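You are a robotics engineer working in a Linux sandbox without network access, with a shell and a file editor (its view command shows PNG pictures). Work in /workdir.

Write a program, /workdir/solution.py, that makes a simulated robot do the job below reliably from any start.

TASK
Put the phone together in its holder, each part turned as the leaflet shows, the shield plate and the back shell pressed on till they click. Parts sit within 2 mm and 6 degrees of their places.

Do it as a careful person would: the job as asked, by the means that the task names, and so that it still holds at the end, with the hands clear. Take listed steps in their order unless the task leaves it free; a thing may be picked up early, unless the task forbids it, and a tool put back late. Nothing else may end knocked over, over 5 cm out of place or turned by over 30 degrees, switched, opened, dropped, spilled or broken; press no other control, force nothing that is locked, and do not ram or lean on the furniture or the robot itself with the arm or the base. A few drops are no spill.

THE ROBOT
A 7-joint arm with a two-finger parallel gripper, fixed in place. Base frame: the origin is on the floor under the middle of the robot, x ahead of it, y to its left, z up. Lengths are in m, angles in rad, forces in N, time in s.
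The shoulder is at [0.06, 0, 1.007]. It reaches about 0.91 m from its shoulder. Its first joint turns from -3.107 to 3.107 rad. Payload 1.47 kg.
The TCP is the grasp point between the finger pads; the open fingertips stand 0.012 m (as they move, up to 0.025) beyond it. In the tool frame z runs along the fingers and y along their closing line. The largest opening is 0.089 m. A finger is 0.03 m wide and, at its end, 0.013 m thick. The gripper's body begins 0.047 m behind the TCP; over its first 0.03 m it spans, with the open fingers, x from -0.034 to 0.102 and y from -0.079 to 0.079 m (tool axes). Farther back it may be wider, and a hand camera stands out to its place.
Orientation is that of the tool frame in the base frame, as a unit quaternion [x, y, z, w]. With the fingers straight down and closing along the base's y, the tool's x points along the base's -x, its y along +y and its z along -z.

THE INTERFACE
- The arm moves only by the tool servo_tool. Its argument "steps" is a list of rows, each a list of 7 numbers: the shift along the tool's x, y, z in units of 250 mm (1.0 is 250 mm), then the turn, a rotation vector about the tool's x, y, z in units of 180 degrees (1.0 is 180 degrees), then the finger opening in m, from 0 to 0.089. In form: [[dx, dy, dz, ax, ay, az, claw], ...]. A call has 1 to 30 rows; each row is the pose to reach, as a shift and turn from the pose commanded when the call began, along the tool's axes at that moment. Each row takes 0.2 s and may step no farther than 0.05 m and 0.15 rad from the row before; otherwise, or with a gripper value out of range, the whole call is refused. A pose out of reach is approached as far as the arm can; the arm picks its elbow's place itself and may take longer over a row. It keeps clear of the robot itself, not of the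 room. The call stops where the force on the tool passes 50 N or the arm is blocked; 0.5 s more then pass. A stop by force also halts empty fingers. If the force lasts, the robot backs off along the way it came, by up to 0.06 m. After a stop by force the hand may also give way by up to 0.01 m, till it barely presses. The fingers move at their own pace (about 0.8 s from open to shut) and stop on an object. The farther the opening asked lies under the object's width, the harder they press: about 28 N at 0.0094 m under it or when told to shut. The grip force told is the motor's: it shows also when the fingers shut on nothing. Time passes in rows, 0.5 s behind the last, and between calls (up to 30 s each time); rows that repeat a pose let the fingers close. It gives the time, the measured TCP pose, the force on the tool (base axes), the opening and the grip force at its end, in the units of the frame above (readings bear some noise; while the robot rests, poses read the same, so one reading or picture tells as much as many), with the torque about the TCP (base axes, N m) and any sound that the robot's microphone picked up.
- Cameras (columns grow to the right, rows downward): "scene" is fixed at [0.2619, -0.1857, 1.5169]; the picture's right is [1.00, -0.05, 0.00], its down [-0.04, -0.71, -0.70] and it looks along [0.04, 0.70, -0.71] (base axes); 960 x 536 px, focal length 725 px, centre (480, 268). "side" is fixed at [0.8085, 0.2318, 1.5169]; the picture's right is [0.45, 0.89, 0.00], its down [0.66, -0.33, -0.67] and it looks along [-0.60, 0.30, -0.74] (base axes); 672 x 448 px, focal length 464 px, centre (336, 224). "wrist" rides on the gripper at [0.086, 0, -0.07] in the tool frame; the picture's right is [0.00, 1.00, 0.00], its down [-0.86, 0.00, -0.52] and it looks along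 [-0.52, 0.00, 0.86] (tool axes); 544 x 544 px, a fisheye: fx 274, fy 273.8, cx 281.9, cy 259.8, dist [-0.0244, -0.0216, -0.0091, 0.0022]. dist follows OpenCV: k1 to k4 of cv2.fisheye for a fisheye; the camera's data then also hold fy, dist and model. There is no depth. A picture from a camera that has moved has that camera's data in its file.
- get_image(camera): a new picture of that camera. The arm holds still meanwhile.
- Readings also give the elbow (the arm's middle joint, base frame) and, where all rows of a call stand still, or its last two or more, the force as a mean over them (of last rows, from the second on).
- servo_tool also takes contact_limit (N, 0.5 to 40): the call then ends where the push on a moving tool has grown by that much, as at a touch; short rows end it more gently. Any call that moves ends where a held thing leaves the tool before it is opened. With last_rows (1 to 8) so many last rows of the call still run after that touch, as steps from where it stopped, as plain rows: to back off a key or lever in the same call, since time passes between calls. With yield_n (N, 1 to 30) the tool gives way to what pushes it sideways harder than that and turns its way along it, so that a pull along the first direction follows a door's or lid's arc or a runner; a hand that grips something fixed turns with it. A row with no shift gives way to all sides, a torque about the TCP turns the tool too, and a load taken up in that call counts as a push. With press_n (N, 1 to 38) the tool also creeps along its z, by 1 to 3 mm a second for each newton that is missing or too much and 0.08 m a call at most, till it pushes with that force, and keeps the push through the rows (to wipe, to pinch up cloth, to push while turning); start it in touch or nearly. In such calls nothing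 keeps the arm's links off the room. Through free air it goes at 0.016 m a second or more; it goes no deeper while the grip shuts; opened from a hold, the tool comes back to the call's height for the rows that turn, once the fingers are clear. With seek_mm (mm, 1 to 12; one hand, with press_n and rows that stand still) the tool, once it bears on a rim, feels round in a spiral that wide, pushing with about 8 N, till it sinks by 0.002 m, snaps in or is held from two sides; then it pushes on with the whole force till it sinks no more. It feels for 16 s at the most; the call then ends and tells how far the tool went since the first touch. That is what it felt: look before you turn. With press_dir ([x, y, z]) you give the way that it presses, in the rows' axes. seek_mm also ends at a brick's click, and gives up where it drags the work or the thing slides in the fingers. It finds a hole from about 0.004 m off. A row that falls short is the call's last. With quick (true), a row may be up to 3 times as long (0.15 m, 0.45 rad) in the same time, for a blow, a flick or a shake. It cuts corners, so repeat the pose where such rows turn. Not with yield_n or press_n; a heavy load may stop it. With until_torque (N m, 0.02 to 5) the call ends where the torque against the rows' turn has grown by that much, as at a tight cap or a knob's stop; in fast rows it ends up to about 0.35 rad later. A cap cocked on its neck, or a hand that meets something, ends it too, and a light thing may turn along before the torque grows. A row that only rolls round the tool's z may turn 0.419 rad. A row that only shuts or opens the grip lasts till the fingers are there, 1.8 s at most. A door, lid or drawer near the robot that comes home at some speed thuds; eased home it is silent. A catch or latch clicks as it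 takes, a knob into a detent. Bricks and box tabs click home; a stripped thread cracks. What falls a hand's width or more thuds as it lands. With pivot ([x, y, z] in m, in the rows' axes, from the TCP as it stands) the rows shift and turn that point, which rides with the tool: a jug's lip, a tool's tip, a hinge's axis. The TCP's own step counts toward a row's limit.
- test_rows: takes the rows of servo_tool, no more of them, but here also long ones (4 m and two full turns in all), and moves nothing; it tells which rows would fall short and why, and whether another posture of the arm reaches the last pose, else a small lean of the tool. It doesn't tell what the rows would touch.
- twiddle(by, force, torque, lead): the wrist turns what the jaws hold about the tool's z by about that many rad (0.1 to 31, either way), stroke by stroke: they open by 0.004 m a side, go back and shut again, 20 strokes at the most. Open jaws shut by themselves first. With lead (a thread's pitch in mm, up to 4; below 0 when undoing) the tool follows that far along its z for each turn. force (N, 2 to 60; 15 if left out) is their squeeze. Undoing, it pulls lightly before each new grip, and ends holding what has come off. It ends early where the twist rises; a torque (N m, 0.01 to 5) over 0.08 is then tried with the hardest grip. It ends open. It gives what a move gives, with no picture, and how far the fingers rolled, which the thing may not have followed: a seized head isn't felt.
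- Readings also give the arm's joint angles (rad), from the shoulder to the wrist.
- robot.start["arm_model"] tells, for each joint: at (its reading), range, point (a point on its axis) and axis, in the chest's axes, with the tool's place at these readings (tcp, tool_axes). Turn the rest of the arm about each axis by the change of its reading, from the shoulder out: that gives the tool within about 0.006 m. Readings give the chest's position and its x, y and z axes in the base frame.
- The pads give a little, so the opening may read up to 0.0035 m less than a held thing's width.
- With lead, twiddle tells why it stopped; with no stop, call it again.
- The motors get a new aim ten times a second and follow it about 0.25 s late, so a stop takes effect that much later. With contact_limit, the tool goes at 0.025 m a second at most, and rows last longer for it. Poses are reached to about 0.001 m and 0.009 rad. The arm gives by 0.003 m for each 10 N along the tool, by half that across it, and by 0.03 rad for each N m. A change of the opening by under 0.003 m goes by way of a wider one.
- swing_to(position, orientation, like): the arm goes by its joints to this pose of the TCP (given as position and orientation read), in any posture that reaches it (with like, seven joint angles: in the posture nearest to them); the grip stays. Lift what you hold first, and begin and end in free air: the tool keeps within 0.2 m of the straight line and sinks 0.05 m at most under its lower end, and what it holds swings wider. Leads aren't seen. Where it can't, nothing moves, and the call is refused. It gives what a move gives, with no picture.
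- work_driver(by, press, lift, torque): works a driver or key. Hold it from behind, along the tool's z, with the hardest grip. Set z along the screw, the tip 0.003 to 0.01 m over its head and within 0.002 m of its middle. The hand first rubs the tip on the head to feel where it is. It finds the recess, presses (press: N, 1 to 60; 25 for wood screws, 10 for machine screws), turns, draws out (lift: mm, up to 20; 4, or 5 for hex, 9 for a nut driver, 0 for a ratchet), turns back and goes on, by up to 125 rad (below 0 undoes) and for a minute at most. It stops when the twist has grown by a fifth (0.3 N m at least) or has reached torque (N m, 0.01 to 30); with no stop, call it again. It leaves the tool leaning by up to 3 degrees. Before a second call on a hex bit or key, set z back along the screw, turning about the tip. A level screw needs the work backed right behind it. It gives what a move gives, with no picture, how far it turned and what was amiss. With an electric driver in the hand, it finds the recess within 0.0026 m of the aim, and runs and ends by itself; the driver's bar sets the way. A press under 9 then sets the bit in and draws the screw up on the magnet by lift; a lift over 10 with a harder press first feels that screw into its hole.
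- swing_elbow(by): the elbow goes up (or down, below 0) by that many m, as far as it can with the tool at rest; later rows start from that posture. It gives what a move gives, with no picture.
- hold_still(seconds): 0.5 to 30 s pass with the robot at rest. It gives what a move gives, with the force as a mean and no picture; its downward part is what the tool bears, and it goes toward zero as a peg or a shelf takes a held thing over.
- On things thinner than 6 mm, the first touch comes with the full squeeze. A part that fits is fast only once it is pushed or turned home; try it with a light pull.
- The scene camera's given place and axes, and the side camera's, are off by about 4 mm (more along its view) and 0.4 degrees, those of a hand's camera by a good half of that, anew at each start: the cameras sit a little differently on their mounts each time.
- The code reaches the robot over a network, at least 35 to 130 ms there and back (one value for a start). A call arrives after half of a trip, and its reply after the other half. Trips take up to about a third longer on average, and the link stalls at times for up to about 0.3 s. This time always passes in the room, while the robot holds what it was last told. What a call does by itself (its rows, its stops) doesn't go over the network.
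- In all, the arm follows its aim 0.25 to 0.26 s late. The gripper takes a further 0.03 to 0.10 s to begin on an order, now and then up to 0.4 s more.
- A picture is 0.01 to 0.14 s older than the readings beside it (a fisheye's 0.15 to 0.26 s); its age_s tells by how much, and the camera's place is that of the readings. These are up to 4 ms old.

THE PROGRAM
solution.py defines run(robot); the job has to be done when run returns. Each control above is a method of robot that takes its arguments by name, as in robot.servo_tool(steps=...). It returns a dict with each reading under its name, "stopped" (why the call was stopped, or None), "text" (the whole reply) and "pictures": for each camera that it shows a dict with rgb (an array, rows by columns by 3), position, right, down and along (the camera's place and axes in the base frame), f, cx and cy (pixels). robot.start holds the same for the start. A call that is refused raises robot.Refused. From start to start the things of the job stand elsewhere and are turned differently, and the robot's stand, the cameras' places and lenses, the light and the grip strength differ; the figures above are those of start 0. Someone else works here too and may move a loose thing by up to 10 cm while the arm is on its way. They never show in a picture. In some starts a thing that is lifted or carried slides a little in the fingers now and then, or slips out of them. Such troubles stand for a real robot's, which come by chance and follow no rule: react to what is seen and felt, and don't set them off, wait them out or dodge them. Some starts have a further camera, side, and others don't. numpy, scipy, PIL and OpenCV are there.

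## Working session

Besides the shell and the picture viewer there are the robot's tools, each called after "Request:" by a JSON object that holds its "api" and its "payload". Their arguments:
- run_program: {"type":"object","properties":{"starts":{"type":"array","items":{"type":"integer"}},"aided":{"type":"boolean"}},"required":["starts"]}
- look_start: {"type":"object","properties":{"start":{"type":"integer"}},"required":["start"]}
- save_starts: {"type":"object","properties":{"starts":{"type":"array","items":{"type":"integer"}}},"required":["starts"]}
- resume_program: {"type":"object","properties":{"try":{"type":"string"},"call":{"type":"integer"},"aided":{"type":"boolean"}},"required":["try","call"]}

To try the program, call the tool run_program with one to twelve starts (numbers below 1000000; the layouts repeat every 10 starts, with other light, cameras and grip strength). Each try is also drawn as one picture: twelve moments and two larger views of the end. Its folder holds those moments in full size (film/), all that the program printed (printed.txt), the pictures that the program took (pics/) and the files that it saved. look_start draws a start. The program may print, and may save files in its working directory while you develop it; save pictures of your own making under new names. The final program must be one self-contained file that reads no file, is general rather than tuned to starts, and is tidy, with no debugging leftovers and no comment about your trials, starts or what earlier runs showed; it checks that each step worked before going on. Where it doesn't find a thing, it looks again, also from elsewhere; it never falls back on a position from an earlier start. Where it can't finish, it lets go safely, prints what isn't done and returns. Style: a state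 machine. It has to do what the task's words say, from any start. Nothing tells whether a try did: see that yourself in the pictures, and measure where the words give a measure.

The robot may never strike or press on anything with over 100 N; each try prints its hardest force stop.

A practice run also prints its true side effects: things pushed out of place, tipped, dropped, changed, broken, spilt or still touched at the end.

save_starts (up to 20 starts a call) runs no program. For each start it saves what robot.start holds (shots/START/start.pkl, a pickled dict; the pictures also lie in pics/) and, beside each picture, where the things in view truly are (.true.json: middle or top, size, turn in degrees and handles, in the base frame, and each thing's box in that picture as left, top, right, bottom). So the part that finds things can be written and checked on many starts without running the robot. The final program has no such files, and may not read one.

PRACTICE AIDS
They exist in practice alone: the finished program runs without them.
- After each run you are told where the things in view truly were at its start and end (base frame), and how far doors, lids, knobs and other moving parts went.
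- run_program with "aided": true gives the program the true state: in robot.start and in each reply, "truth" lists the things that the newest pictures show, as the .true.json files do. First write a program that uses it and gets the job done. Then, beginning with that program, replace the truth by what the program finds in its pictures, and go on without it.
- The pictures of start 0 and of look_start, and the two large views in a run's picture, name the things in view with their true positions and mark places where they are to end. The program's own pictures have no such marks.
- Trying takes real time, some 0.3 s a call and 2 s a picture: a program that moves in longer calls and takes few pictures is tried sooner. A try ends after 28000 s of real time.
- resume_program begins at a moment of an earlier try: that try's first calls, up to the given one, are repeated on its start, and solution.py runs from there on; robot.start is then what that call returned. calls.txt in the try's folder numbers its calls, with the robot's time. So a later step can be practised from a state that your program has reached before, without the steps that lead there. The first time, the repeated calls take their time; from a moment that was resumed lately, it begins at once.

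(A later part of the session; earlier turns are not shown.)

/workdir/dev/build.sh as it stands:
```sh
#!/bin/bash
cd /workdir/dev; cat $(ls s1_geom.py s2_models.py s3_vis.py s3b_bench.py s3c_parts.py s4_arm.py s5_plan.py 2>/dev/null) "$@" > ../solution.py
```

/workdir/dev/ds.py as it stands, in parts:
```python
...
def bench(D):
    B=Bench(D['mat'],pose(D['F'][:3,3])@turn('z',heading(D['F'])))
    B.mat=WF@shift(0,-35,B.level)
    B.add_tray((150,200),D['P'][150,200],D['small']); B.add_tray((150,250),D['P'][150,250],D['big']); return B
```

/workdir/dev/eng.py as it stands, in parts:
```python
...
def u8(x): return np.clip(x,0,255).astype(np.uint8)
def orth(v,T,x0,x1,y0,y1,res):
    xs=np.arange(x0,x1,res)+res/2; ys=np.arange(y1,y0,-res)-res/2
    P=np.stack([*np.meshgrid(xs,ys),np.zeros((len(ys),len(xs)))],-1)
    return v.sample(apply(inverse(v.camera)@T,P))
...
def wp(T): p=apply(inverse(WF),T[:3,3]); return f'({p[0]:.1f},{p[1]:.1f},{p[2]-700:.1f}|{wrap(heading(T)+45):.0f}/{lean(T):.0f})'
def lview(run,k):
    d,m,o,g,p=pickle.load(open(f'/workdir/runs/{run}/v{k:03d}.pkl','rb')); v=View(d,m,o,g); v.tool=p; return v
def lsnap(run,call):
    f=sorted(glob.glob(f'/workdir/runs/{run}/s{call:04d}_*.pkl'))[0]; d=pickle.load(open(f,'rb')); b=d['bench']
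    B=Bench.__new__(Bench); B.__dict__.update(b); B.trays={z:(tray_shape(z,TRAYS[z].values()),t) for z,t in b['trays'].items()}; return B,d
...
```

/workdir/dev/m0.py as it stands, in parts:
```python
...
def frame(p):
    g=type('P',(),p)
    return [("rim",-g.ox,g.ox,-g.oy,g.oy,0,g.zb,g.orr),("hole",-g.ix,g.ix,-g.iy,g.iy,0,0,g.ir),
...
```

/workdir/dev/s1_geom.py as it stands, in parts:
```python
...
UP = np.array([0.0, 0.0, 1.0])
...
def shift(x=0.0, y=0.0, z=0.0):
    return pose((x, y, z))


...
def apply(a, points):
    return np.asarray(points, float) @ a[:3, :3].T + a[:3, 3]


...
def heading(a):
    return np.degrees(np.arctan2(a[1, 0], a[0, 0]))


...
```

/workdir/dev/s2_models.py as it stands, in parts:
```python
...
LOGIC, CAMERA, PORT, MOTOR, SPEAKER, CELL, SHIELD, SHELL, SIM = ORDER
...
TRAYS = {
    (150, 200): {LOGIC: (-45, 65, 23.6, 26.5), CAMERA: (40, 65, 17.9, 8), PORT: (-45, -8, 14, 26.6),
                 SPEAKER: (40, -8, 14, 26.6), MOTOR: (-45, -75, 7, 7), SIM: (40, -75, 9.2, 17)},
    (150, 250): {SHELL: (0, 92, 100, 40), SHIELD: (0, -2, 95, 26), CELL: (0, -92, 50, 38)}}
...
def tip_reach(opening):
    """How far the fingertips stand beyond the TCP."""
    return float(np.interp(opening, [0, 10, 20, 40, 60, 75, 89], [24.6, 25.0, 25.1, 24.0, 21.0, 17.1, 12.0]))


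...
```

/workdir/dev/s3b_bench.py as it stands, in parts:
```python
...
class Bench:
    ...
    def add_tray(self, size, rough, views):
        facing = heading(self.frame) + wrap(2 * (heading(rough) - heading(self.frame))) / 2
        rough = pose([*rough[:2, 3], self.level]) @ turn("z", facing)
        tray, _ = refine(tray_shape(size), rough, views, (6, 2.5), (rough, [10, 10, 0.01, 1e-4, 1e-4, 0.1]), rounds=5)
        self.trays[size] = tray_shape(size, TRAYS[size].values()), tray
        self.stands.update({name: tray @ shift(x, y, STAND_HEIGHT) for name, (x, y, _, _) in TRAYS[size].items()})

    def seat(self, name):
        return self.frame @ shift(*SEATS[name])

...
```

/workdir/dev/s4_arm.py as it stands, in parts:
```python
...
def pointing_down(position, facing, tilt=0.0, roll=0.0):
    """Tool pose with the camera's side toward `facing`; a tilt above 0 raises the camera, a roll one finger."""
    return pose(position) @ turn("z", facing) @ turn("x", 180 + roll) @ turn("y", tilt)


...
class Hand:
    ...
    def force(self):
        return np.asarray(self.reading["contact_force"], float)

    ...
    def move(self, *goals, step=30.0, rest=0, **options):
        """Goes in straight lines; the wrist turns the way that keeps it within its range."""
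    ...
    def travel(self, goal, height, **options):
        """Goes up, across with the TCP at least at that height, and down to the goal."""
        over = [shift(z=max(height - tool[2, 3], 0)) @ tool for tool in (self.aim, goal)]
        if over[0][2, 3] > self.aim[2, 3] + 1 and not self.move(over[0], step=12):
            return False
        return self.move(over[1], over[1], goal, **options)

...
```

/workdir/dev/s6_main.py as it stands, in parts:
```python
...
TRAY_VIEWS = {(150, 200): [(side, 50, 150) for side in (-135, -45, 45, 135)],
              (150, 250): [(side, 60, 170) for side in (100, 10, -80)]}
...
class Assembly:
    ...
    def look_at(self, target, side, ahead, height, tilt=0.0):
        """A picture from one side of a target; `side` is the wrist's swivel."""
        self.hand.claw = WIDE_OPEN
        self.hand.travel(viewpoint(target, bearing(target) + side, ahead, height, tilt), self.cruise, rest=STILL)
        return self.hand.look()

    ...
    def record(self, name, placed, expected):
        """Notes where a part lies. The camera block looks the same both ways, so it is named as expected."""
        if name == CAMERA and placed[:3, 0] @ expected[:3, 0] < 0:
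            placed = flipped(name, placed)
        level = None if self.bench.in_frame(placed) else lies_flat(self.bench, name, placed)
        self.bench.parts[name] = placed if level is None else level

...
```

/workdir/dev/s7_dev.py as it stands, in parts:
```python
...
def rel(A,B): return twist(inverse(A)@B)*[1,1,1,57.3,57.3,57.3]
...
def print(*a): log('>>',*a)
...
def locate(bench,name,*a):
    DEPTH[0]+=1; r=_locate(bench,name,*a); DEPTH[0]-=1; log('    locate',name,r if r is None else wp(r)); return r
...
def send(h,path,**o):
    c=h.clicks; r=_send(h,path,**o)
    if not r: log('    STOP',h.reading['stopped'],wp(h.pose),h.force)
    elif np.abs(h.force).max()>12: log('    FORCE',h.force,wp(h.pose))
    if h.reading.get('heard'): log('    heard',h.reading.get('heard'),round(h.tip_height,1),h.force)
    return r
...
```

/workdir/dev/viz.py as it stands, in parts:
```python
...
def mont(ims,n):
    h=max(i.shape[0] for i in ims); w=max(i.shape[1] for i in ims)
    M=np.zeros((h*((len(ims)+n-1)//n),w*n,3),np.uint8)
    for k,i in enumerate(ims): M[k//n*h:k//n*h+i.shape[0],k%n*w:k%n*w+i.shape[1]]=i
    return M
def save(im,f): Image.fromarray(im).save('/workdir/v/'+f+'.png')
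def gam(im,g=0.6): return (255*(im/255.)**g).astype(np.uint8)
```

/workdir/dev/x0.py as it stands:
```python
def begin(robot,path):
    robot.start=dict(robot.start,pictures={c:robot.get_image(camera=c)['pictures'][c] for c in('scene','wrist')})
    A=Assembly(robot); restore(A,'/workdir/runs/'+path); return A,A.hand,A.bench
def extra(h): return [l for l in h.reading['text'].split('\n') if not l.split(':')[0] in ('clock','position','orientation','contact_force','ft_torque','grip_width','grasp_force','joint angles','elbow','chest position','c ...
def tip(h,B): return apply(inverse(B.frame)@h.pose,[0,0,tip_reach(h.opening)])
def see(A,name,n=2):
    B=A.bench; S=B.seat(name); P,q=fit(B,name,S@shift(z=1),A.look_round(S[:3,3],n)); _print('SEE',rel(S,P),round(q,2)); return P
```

```bash
cd /workdir/runs && grep -E "SEAT" 029_start42/log.txt 029_start100/log.txt | cut -c1-200; cat 030_start42/printed.txt | cut -c1-600; echo; cat 031_start42/printed.txt | cut -c1-600
```

```text
029_start42/log.txt:    SEAT logic board True [0.54 0.23 0.82] [-0.47  0.26  0.27  1.19 -0.72  0.24]
029_start42/log.txt:    SEAT camera block True [0.36 0.51 1.28] [ 0.11  0.38  1.16  0.73 -0.26  0.51]
029_start42/log.txt:    SEAT port board True [0.33 0.33 1.39] [0.24 0.18 0.71 0.76 3.06 0.31]
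029_start42/log.txt:    SEAT coin motor True [0.46 0.   0.63] [-0.05  0.41  0.28 -0.5  -4.14  4.76]
029_start42/log.txt:    SEAT loudspeaker True [ 0.51 -0.16  0.49] [-0.25  0.46  0.21  0.11  1.43 -0.16]
029_start42/log.txt:    SEAT pouch cell True [ 0.56 -0.1   0.66] [-0.55  0.08  0.43  0.5  -0.02 -0.1 ]
029_start42/log.txt:    SEAT shield plate True [0.54 0.91 2.47] [-0.54  0.03  1.86 -1.1  -0.11  0.91]
029_start42/log.txt:    SEAT back shell True [0.2  1.24 3.38] [ 0.19 -0.04  2.97  0.16  0.29  1.24]
029_start42/log.txt:    SEAT back shell True [0.3  0.13 1.76] [-0.28  0.13  1.46 -0.    0.26  0.13]
029_start100/log.txt:    SEAT logic board True [0.44 0.14 0.89] [-0.38  0.19  0.32  0.54 -1.45  0.15]
029_start100/log.txt:    SEAT camera block True [0.41 0.27 0.98] [-0.4  -0.07  0.73 -2.07 -0.25  0.26]
029_start100/log.txt:    SEAT port board True [0.27 0.19 1.17] [-0.01 -0.26  0.7   1.11  0.96  0.18]
029_start100/log.txt:    SEAT coin motor True [0.76 0.   0.03] [ -0.67  -0.5   -0.34  -3.86  -2.26 -57.32]
029_start100/log.txt:    SEAT loudspeaker False [ 1.31 -6.04  3.31] [-1.47 -0.05  1.86 -0.11  7.71 -6.  ]
029_start100/log.txt:    SEAT loudspeaker False [ 1.91 -5.26  3.21] [-2.07 -0.23  1.6  -0.31  8.37 -5.2 ]
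029_start100/log.txt:    SEAT loudspeaker False [ 3.01 -2.92  3.41] [-3.17 -0.35  1.87 -0.07  8.52 -2.9 ]
029_start100/log.txt:    SEAT loudspeaker False [2.35 0.74 3.35] [-2.54 -0.17  1.73 -0.43  8.88  0.77]
029_start100/log.txt:    SEAT loudspeaker True [ 0.69 -0.56  0.29] [ 0.68 -0.14  0.17 -0.32 -0.09 -0.56]
029_start100/log.txt:    SEAT pouch cell True [ 0.01 -0.77  0.65] [-0.02  0.01  0.31  0.42  0.29 -0.77]
029_start100/log.txt:    SEAT shield plate True [0.23 0.01 3.15] [-0.23  0.03  2.07 -1.91  0.21  0.02]
029_start100/log.txt:    SEAT back shell True [0.18 0.08 1.98] [ 0.03  0.17  1.58 -0.26  0.24  0.08]
  [-0.64  0.43 11.58] [-0.28  0.57  0.2 ] [ 0.   -0.01 -0.02] ['mean force: [-0.08, 0.21, -0.35]']
  [-0.57  0.22 10.18] [ 0.35 -0.35 -0.1 ] [-0.01 -0.01  0.04] ['mean force: [-0.19, 0.03, -0.07]']
  [-0.57  0.36  9.28] [-0.28  0.   -0.2 ] [-0.02 -0.02 -0.02] ['mean force: [0.13, 0.2, 0.28]']
  [-0.57  0.36  9.38] [-0.85  0.14  0.3 ] [ 0.02  0.01 -0.05] ['mean force: [0.46, 0.12, 0.11]']
  [-0.71  0.5   8.78] [-0.49  0.5   0.5 ] [ 0.01 -0.01 -0.01] ['mean force: [-0.02, 0.06, 0.66]']
  [-0.64  0.57  8.68] [0.08 1.34 2.3 ] [-0.02 -0.03  0.01] ['mean force: [-0.2, -0.13, 2.23]']
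  [-0.71  0.65  8.58] [-0.   -0.14  4.4 ] [-0.04  0.01 -0.02] ['mean force: [-0.16, -1.19, 4.6]']
  [-0.78  0.72  8.58] [-0.57 -1.27  4.6 ] [-0.01  0.03 -0.04] ['mean force: [-0.18, -0.52, 4.31]']
  up [-0.78  0.86  8.58] [ 0.21 -0.21  4.3 ] ['mean force: [-0.38, -0.62, 4.78]']
  up [-0.85  0.93  8.58] [ 0.07 -0.5   4.  ] ['mean force: [-0.19, -0.29, 3.05]']
  up [-0.5   0.29  9.28] [0.   0.28 0.1 ] ['mean force: [0.14, 0.01, 0.81]']
[]
SEE [-0.23 -2.09  1.98 -0.1   0.03  0.59] 0.4
  [-0.15 -0.77 10.68] [-0.71 -0.56 -0.3 ] [-0.01 -0.02  0.  ] ['mean force: [-0.19, -0.15, 0.17]']
  [ 0.55 -1.76  9.68] [0.42 0.14 0.  ] [ 0.02  0.   -0.05] ['mean force: [0.04, 0.13, -0.03]']
  [ 1.19 -0.85  9.78] [0.28 0.28 0.6 ] [-0.04 -0.01  0.02] ['mean force: [0.45, 0.34, 0.12]']
  [0.49 0.15 8.08] [0.07 0.35 1.7 ] [ 0.02 -0.01  0.01] ['mean force: [0.66, 0.38, 0.96]', 'heard: snap']
  [0.49 0.   8.08] [-0.56  1.42  1.9 ] [ 0.   -0.01 -0.01] ['mean force: [1.06, 0.63, 1.76]']
  [0.49 0.   7.88] [0.07 0.07 4.9 ] [-0.02 -0.01  0.  ] ['mean force: [-0.3, -0.98, 4.24]']
  [0.42 0.08 7.78] [ 0.63 -1.77  6.9 ] [-0.05  0.    0.04] ['mean force: [-0.7, -1.82, 6.86]']
  [0.37 0.21 7.78] [ 1.06 -1.21  6.9 ] [-0.03  0.01 -0.01] ['mean force: [0.69, -1.36, 6.46]']
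  [0.37 0.21 7.78] [0.64 0.35 6.7 ] [-0.01  0.    0.02] ['mean force: [0.5, -1.06, 7.52]']
  [0.37 0.26 7.78] [ 1.83 -2.55  8.1 ] [-0.04  0.    0.03] ['mean force: [0.2, -2.52, 8.48]']
  [0.37 0.4  7.68] [ 1.97 -1.85 10.3 ] [-0.05 -0.01  0.01] ['mean force: [-0.09, -3.72, 10.29]']
  [0.31 0.42 7.68] [ 1.62 -2.34 10.8 ] [-0.07  0.   -0.03] ['mean force: [-0.42, -2.56, 11.22]']
  [0.31 0.56 7.68] [ 1.82 -3.83 11.6 ] [-0.06  0.01  0.02] ['mean force: [-1.49, -2.66, 11.67]']
  [0.38 0.64 7.58] [ 1.54 -4.25 13.2 ] [-0.08  0.02 -0.05] ['mean force: [-2.13, -3.67, 13.96]']
  up [0.38 0.64 7.68] [ 0.84 -2.97 12.3 ] ['mean force: [-1.31, -3.16, 11.88]']
  up [0.38 0.64 7.68] [ 0.7  -2.55 10.1 ] ['mean force: [-1.24, -2.29, 10.02]']
  up [0.31 0.56 7.78] [1.77 0.35 7.4 ] ['mean force: [0.43, -1.1, 7.9]']
  up [0.31 0.56 7.88] [ 1.06 -0.64  6.1 ] ['mean force: [0.83, 0.24, 5.77]']
  up [0.38 0.49 7.88] [0.99 1.13 4.  ] ['mean force: [1.28, 1.03, 3.99]']
  up [ 0.37 -0.35  7.98] [1.49 1.48 2.2 ] ['mean force: [1.11, 0.99, 2.42]']
['heard: pop']
SEE [-0.66  0.11  0.9  -1.06  0.65 -0.39] 0.48


SEE [-0.05 -2.44  1.25 -1.45  0.26  0.76] 0.43
P0,0: 10.8/0.2 9.8/-0.1 9.6/-0.4 8.9/0.7 8.8/2.0 8.5/2.5 8.3/4.9 8.4/4.2 8.3/6.9 8.3/7.0 8.3/7.8 8.1/10.3 8.1/10.8 8.0/12.8 UP 8.0/12.5 8.1/10.9 8.2/5.9 8.3/4.0 8.3/2.7 8.4/1.0 22.9/0.5
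SEE [-0.56 -1.47  0.8  -2.    0.11  0.61] 0.43
P0,0: 10.3/0.2 10.4/-0.1 9.3/0.0 9.4/0.0 8.6/0.3 8.4/1.8 8.3/2.5 8.3/3.0 8.2/4.4 8.1/6.2 UP 8.2/4.9 8.3/2.8 8.6/1.3 8.7/0.0 22.8/0.2
SEE [-0.58 -1.48  1.13 -1.92  0.41  0.74] 0.44
P-45,-8: 11.9/0.1 10.7/-0.0 9.7/0.0 9.8/0.1 9.0/0.2 9.0/0.2 8.6/1.4 8.5/4.7 8.5/4.8 8.4/6.9 UP 8.4/6.1 8.4/4.8 8.5/3.4 8.7/0.9 9.7/-0.2 10.7/0.2 22.8/-0.1
P45,0: 11.5/0.2 10.4/-0.1 10.4/0.5 9.4/-0.3 8.4/0.4 8.4/0.1 8.1/4.2 8.1/4.1 8.1/5.6 8.0/7.6 UP 8.0/6.9 8.1/4.3 8.6/0.9 21.9/-0.3
SEE [-0.61 -0.91  1.01 -1.14  0.27  0.65] 0.46
P0,0: 10.6/-0.1 9.0/0.0 8.5/0.5 8.5/0.9 8.5/0.8 8.4/2.4 8.3/5.1 8.1/6.3 UP 8.2/4.4 8.2/3.5 8.4/1.1 21.5/-0.4
SEE [-0.16 -1.23  1.   -1.87  0.37  0.61] 0.44
```

```bash
cd /workdir/dev && cat > x1.py <<'EOF'
def run(robot):
    A,h,B=begin(robot,'029_start42/s0415_press.pkl' if robot.start['clock']<800 else '029_start100/s0614_press.pkl'); F=B.frame
    def note(): return f' {tip(h,B)[2]:.1f}/{h.reading.get("mean force",h.force)[2]:.1f}'+('*'+str(h.reading['heard']) if h.reading.get('heard') else '')
    def rub(x,y,wig,force,claw):
        h.claw=claw; G=pointing_down(apply(F,[x,y,10.5+tip_reach(claw)]),heading(F)+180); o=f'R{x},{y},c{claw}:'
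        h.travel(shift(z=8)@G,A.cruise-8); h.move(G,step=3); 
        h.send([h.aim]*4,press_n=2.5); o+=note()
        for dx,dy in wig:
            h.aim=h.pose; h.send([shift(*(F[:3,:3]@[dx*k/3,dy*k/3,0]))@h.aim for k in (1,2,3)],press_n=2.5); o+=note()
            if h.clicks: break
        h.aim=h.pose; h.send([h.aim]*6,press_n=force); o+=' F'+note()
        robot.hold_still(seconds=2); h.aim=h.pose; o+=' UP'
        for k in range(14):
            h.send([shift(z=0.5 if h.force[2]<3 else 1)@h.aim]*3); o+=note()
            if tip(h,B)[2]>9: break
        h.send([shift(z=6)@h.aim]*2); _print(o+note())
    W=[(0,1.5),(0,-3),(0,1.5),(1.5,0),(-3,0),(1.5,0)]
    rub(-38,-4,W,3,8)
    if not h.clicks: rub(38,0,W,3,8)
    if not h.clicks: rub(0,0,W,5,8)
    for f in (3,8,15): rub(0,0,[],f,8)
    for f in (8,15): rub(0,0,[],f,0)
EOF
./build.sh s6_main.py s7_dev.py x0.py x1.py
```

```text
(no output)
```

Request:
{"api": "resume_program", "payload": {"try": "029_start42", "call": 415}}

```text
start 42: the program ran to its end; ended at 776 s after 94 calls; force stops 0; side effects: none; picture: runs/033_start42/film.png
truly, at the start (base frame, m): logic board middle [0.134, 0.672, 0.755], turned -45.0 degrees; camera block middle [0.131, 0.603, 0.748], turned -73.0 degrees; port board middle [0.082, 0.62, 0.755], turned -45.0 degrees; coin motor middle [0.094, 0.578, 0.747], turned -44.0 degrees; small loudspeaker middle [0.143, 0.56, 0.755], turned -45.0 degrees; pouch cell middle [0.346, 0.234, 0.756], turned -48.0 degrees; sim carrier middle [0.057, 0.545, 0.746], turned -47.0 degrees; shield plate middle [0.403, 0.307, 0.755], turned -53.0 degrees; back shell middle [0.473, 0.359, 0.756], turned -45.0 degrees; empty phone frame middle [0.283, 0.467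, 0.772], turned -45.0 degrees; leaflet middle [0.396, 0.708, 0.873], turned -47.0 degrees
truly, at the end (base frame, m): logic board middle [0.246, 0.494, 0.774], turned -46.0 degrees; camera block middle [0.265, 0.512, 0.774], turned -46.0 degrees; pouch cell middle [0.288, 0.461, 0.773], turned -45.0 degrees; sim carrier middle [0.057, 0.545, 0.746], turned -47.0 degrees; shield plate middle [0.283, 0.467, 0.777], turned -43.0 degrees; back shell middle [0.473, 0.359, 0.756], turned -45.0 degrees; empty phone frame middle [0.283, 0.467, 0.772], turned -45.0 degrees; leaflet middle [0.396, 0.708, 0.873], turned -47.0 degrees
R-38,-4,c8: 9.4/1.9 9.5/2.3 9.5/2.4 9.4/3.3 9.7/2.2 9.6/3.4 9.6/3.5 F 9.6/2.8 UP 9.7/0.6 14.8/0.7
R38,0,c8: 9.7/2.5 9.4/2.7 9.5/1.4 9.4/3.2 9.6/2.5 9.3/3.2 9.4/1.9 F 9.3/3.1 UP 9.5/1.4 14.9/0.1
R0,0,c8: 9.7/2.4 9.7/2.8 9.8/1.9 9.7/4.5 9.5/1.3 9.7/2.5 9.7/3.1 F 9.5/4.8 UP 9.6/2.5 13.4/0.4
R0,0,c8: 9.8/2.8 F 9.7/2.8 UP 9.7/2.7 14.6/-0.5
R0,0,c8: 9.5/2.9 F 9.5/7.2 UP 9.5/7.1 11.7/0.4
R0,0,c8: 9.5/3.3 F 8.9/13.7 UP 8.9/14.1 9.0/11.5 9.1/9.4 10.0/-0.2*pop
R0,0,c0: 8.8/4.0 F 8.7/7.5 UP 8.7/6.1 8.8/4.0 8.8/3.0 8.9/0.8 8.9/0.3 9.3/0.2 15.6/0.5
R0,0,c0: 8.7/2.8 F 8.4/13.7 UP 8.4/15.1 8.4/13.0 8.5/10.8 8.6/8.1 8.6/6.0 8.6/4.5 8.7/2.3 8.8/1.2 8.8/0.6 8.8/0.6 10.1/-0.1 16.1/-0.3
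```

Request:
{"api": "resume_program", "payload": {"try": "029_start100", "call": 614}}

```text
start 100: the program ran to its end; ended at 1173 s after 158 calls; force stops 1, the hardest at 61 N; side effects: none; picture: runs/034_start100/film.png
truly, at the start (base frame, m): logic board middle [0.143, 0.658, 0.753], turned -49.0 degrees; camera block middle [0.187, 0.601, 0.751], turned -46.0 degrees; port board middle [0.086, 0.616, 0.755], turned -34.0 degrees; coin motor middle [0.094, 0.557, 0.747], turned -21.0 degrees; small loudspeaker middle [0.144, 0.578, 0.752], turned -66.0 degrees; pouch cell middle [0.341, 0.236, 0.756], turned -45.0 degrees; sim carrier middle [0.075, 0.518, 0.746], turned -43.0 degrees; shield plate middle [0.41, 0.303, 0.755], turned -44.0 degrees; back shell middle [0.471, 0.366, 0.756], turned -45.0 degrees; empty phone frame middle [0.283, 0.467, 0.772], turned -45.0 degrees
truly, at the end (base frame, m): logic board middle [0.246, 0.494, 0.774], turned -45.0 degrees; camera block middle [0.265, 0.512, 0.774], turned -45.0 degrees; port board middle [0.315, 0.424, 0.772], turned -45.0 degrees; coin motor middle [0.334, 0.443, 0.774], turned -16.0 degrees; small loudspeaker middle [0.143, 0.584, 0.746], turned -62.0 degrees; pouch cell middle [0.341, 0.236, 0.756], turned -45.0 degrees; sim carrier middle [0.075, 0.518, 0.746], turned -43.0 degrees; shield plate middle [0.41, 0.303, 0.755], turned -44.0 degrees; back shell middle [0.471, 0.366, 0.756], turned -45.0 degrees; empty phone frame middle [0.283, 0.467, 0.772], turned -45.0 degrees; leaflet middle [0.418, 0.727, 0.873], turned -59.0 degrees
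R-38,-4,c8: 41.1/0.2 37.1/-0.1 34.1/0.3 31.0/0.2 27.4/0.8 24.0/-0.1 21.1/-0.3 F 13.1/-0.1 UP 13.4/0.2 19.4/0.2
R38,0,c8: 7.3/1.2 7.3/2.7 7.5/1.5 7.4/4.3 7.4/2.2 7.3/3.5 7.3/2.9 F 7.3/3.0 UP 7.3/2.6 7.4/0.8 7.4/0.5 7.5/0.5 8.5/0.0 9.8/-0.5 15.7/0.1
R0,0,c8: 4.6/0.2 2.8/3.3 2.8/2.6 2.7/2.6 2.9/1.6 2.9/2.9 2.8/3.4 F 2.8/4.5 UP 2.8/3.9 2.9/2.6 3.0/1.1 4.0/-0.2 4.0/-0.1 5.0/0.1 5.0/0.1 5.9/0.2 5.8/-0.1 5.8/0.3 7.0/-0.0 7.8/0.1 9.2/0.2 15.0/-1.2
R0,0,c8: 3.7/-0.0 F 2.8/2.7 UP 2.9/0.9 3.0/0.5 3.0/0.5 4.0/-0.1 4.0/0.2 5.2/0.4 5.2/-0.0 6.3/0.5 6.3/-0.1 7.1/0.1 7.1/0.6 8.3/0.0 9.3/0.0 14.7/0.0
R0,0,c8: 5.0/-0.2 F 2.7/7.1 UP 2.8/5.5 2.8/3.8 2.8/1.9 2.8/2.8 2.8/1.2 2.8/0.5 4.1/-0.0 5.0/-0.1 5.0/0.4 5.0/-0.2 6.0/0.2 6.0/0.1 6.9/0.1 6.9/0.0 13.3/0.5
R0,0,c8: 3.1/0.4 F 2.3/12.9 UP 2.3/9.5 2.2/7.4 2.2/7.7 2.3/5.8 2.6/3.6 2.6/3.6 2.6/2.3 2.8/2.5 2.8/1.4 2.9/0.4 4.1/-0.0 4.1/0.2 4.9/-0.2 4.9/0.1 11.6/0.3
R0,0,c0: 2.5/2.2 F 2.4/7.3 UP 2.5/5.7 2.5/3.5 2.5/3.3 2.6/2.5 2.6/1.2 2.6/0.1 2.6/-0.2 3.6/0.2 3.6/0.2 4.8/0.2 4.8/-0.0 5.8/-0.0 5.8/-0.4 5.8/-0.3 12.1/-0.2
R0,0,c0: 2.3/0.6 F 2.0/13.3 UP 2.3/12.5 2.4/9.3 2.4/8.0 2.5/6.4 2.5/5.6 2.5/3.5 2.5/2.4 2.5/1.1 3.7/-0.2 3.7/-0.0 3.7/0.0 4.6/-0.1 4.6/-0.2 5.5/-0.3 11.8/0.7
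```

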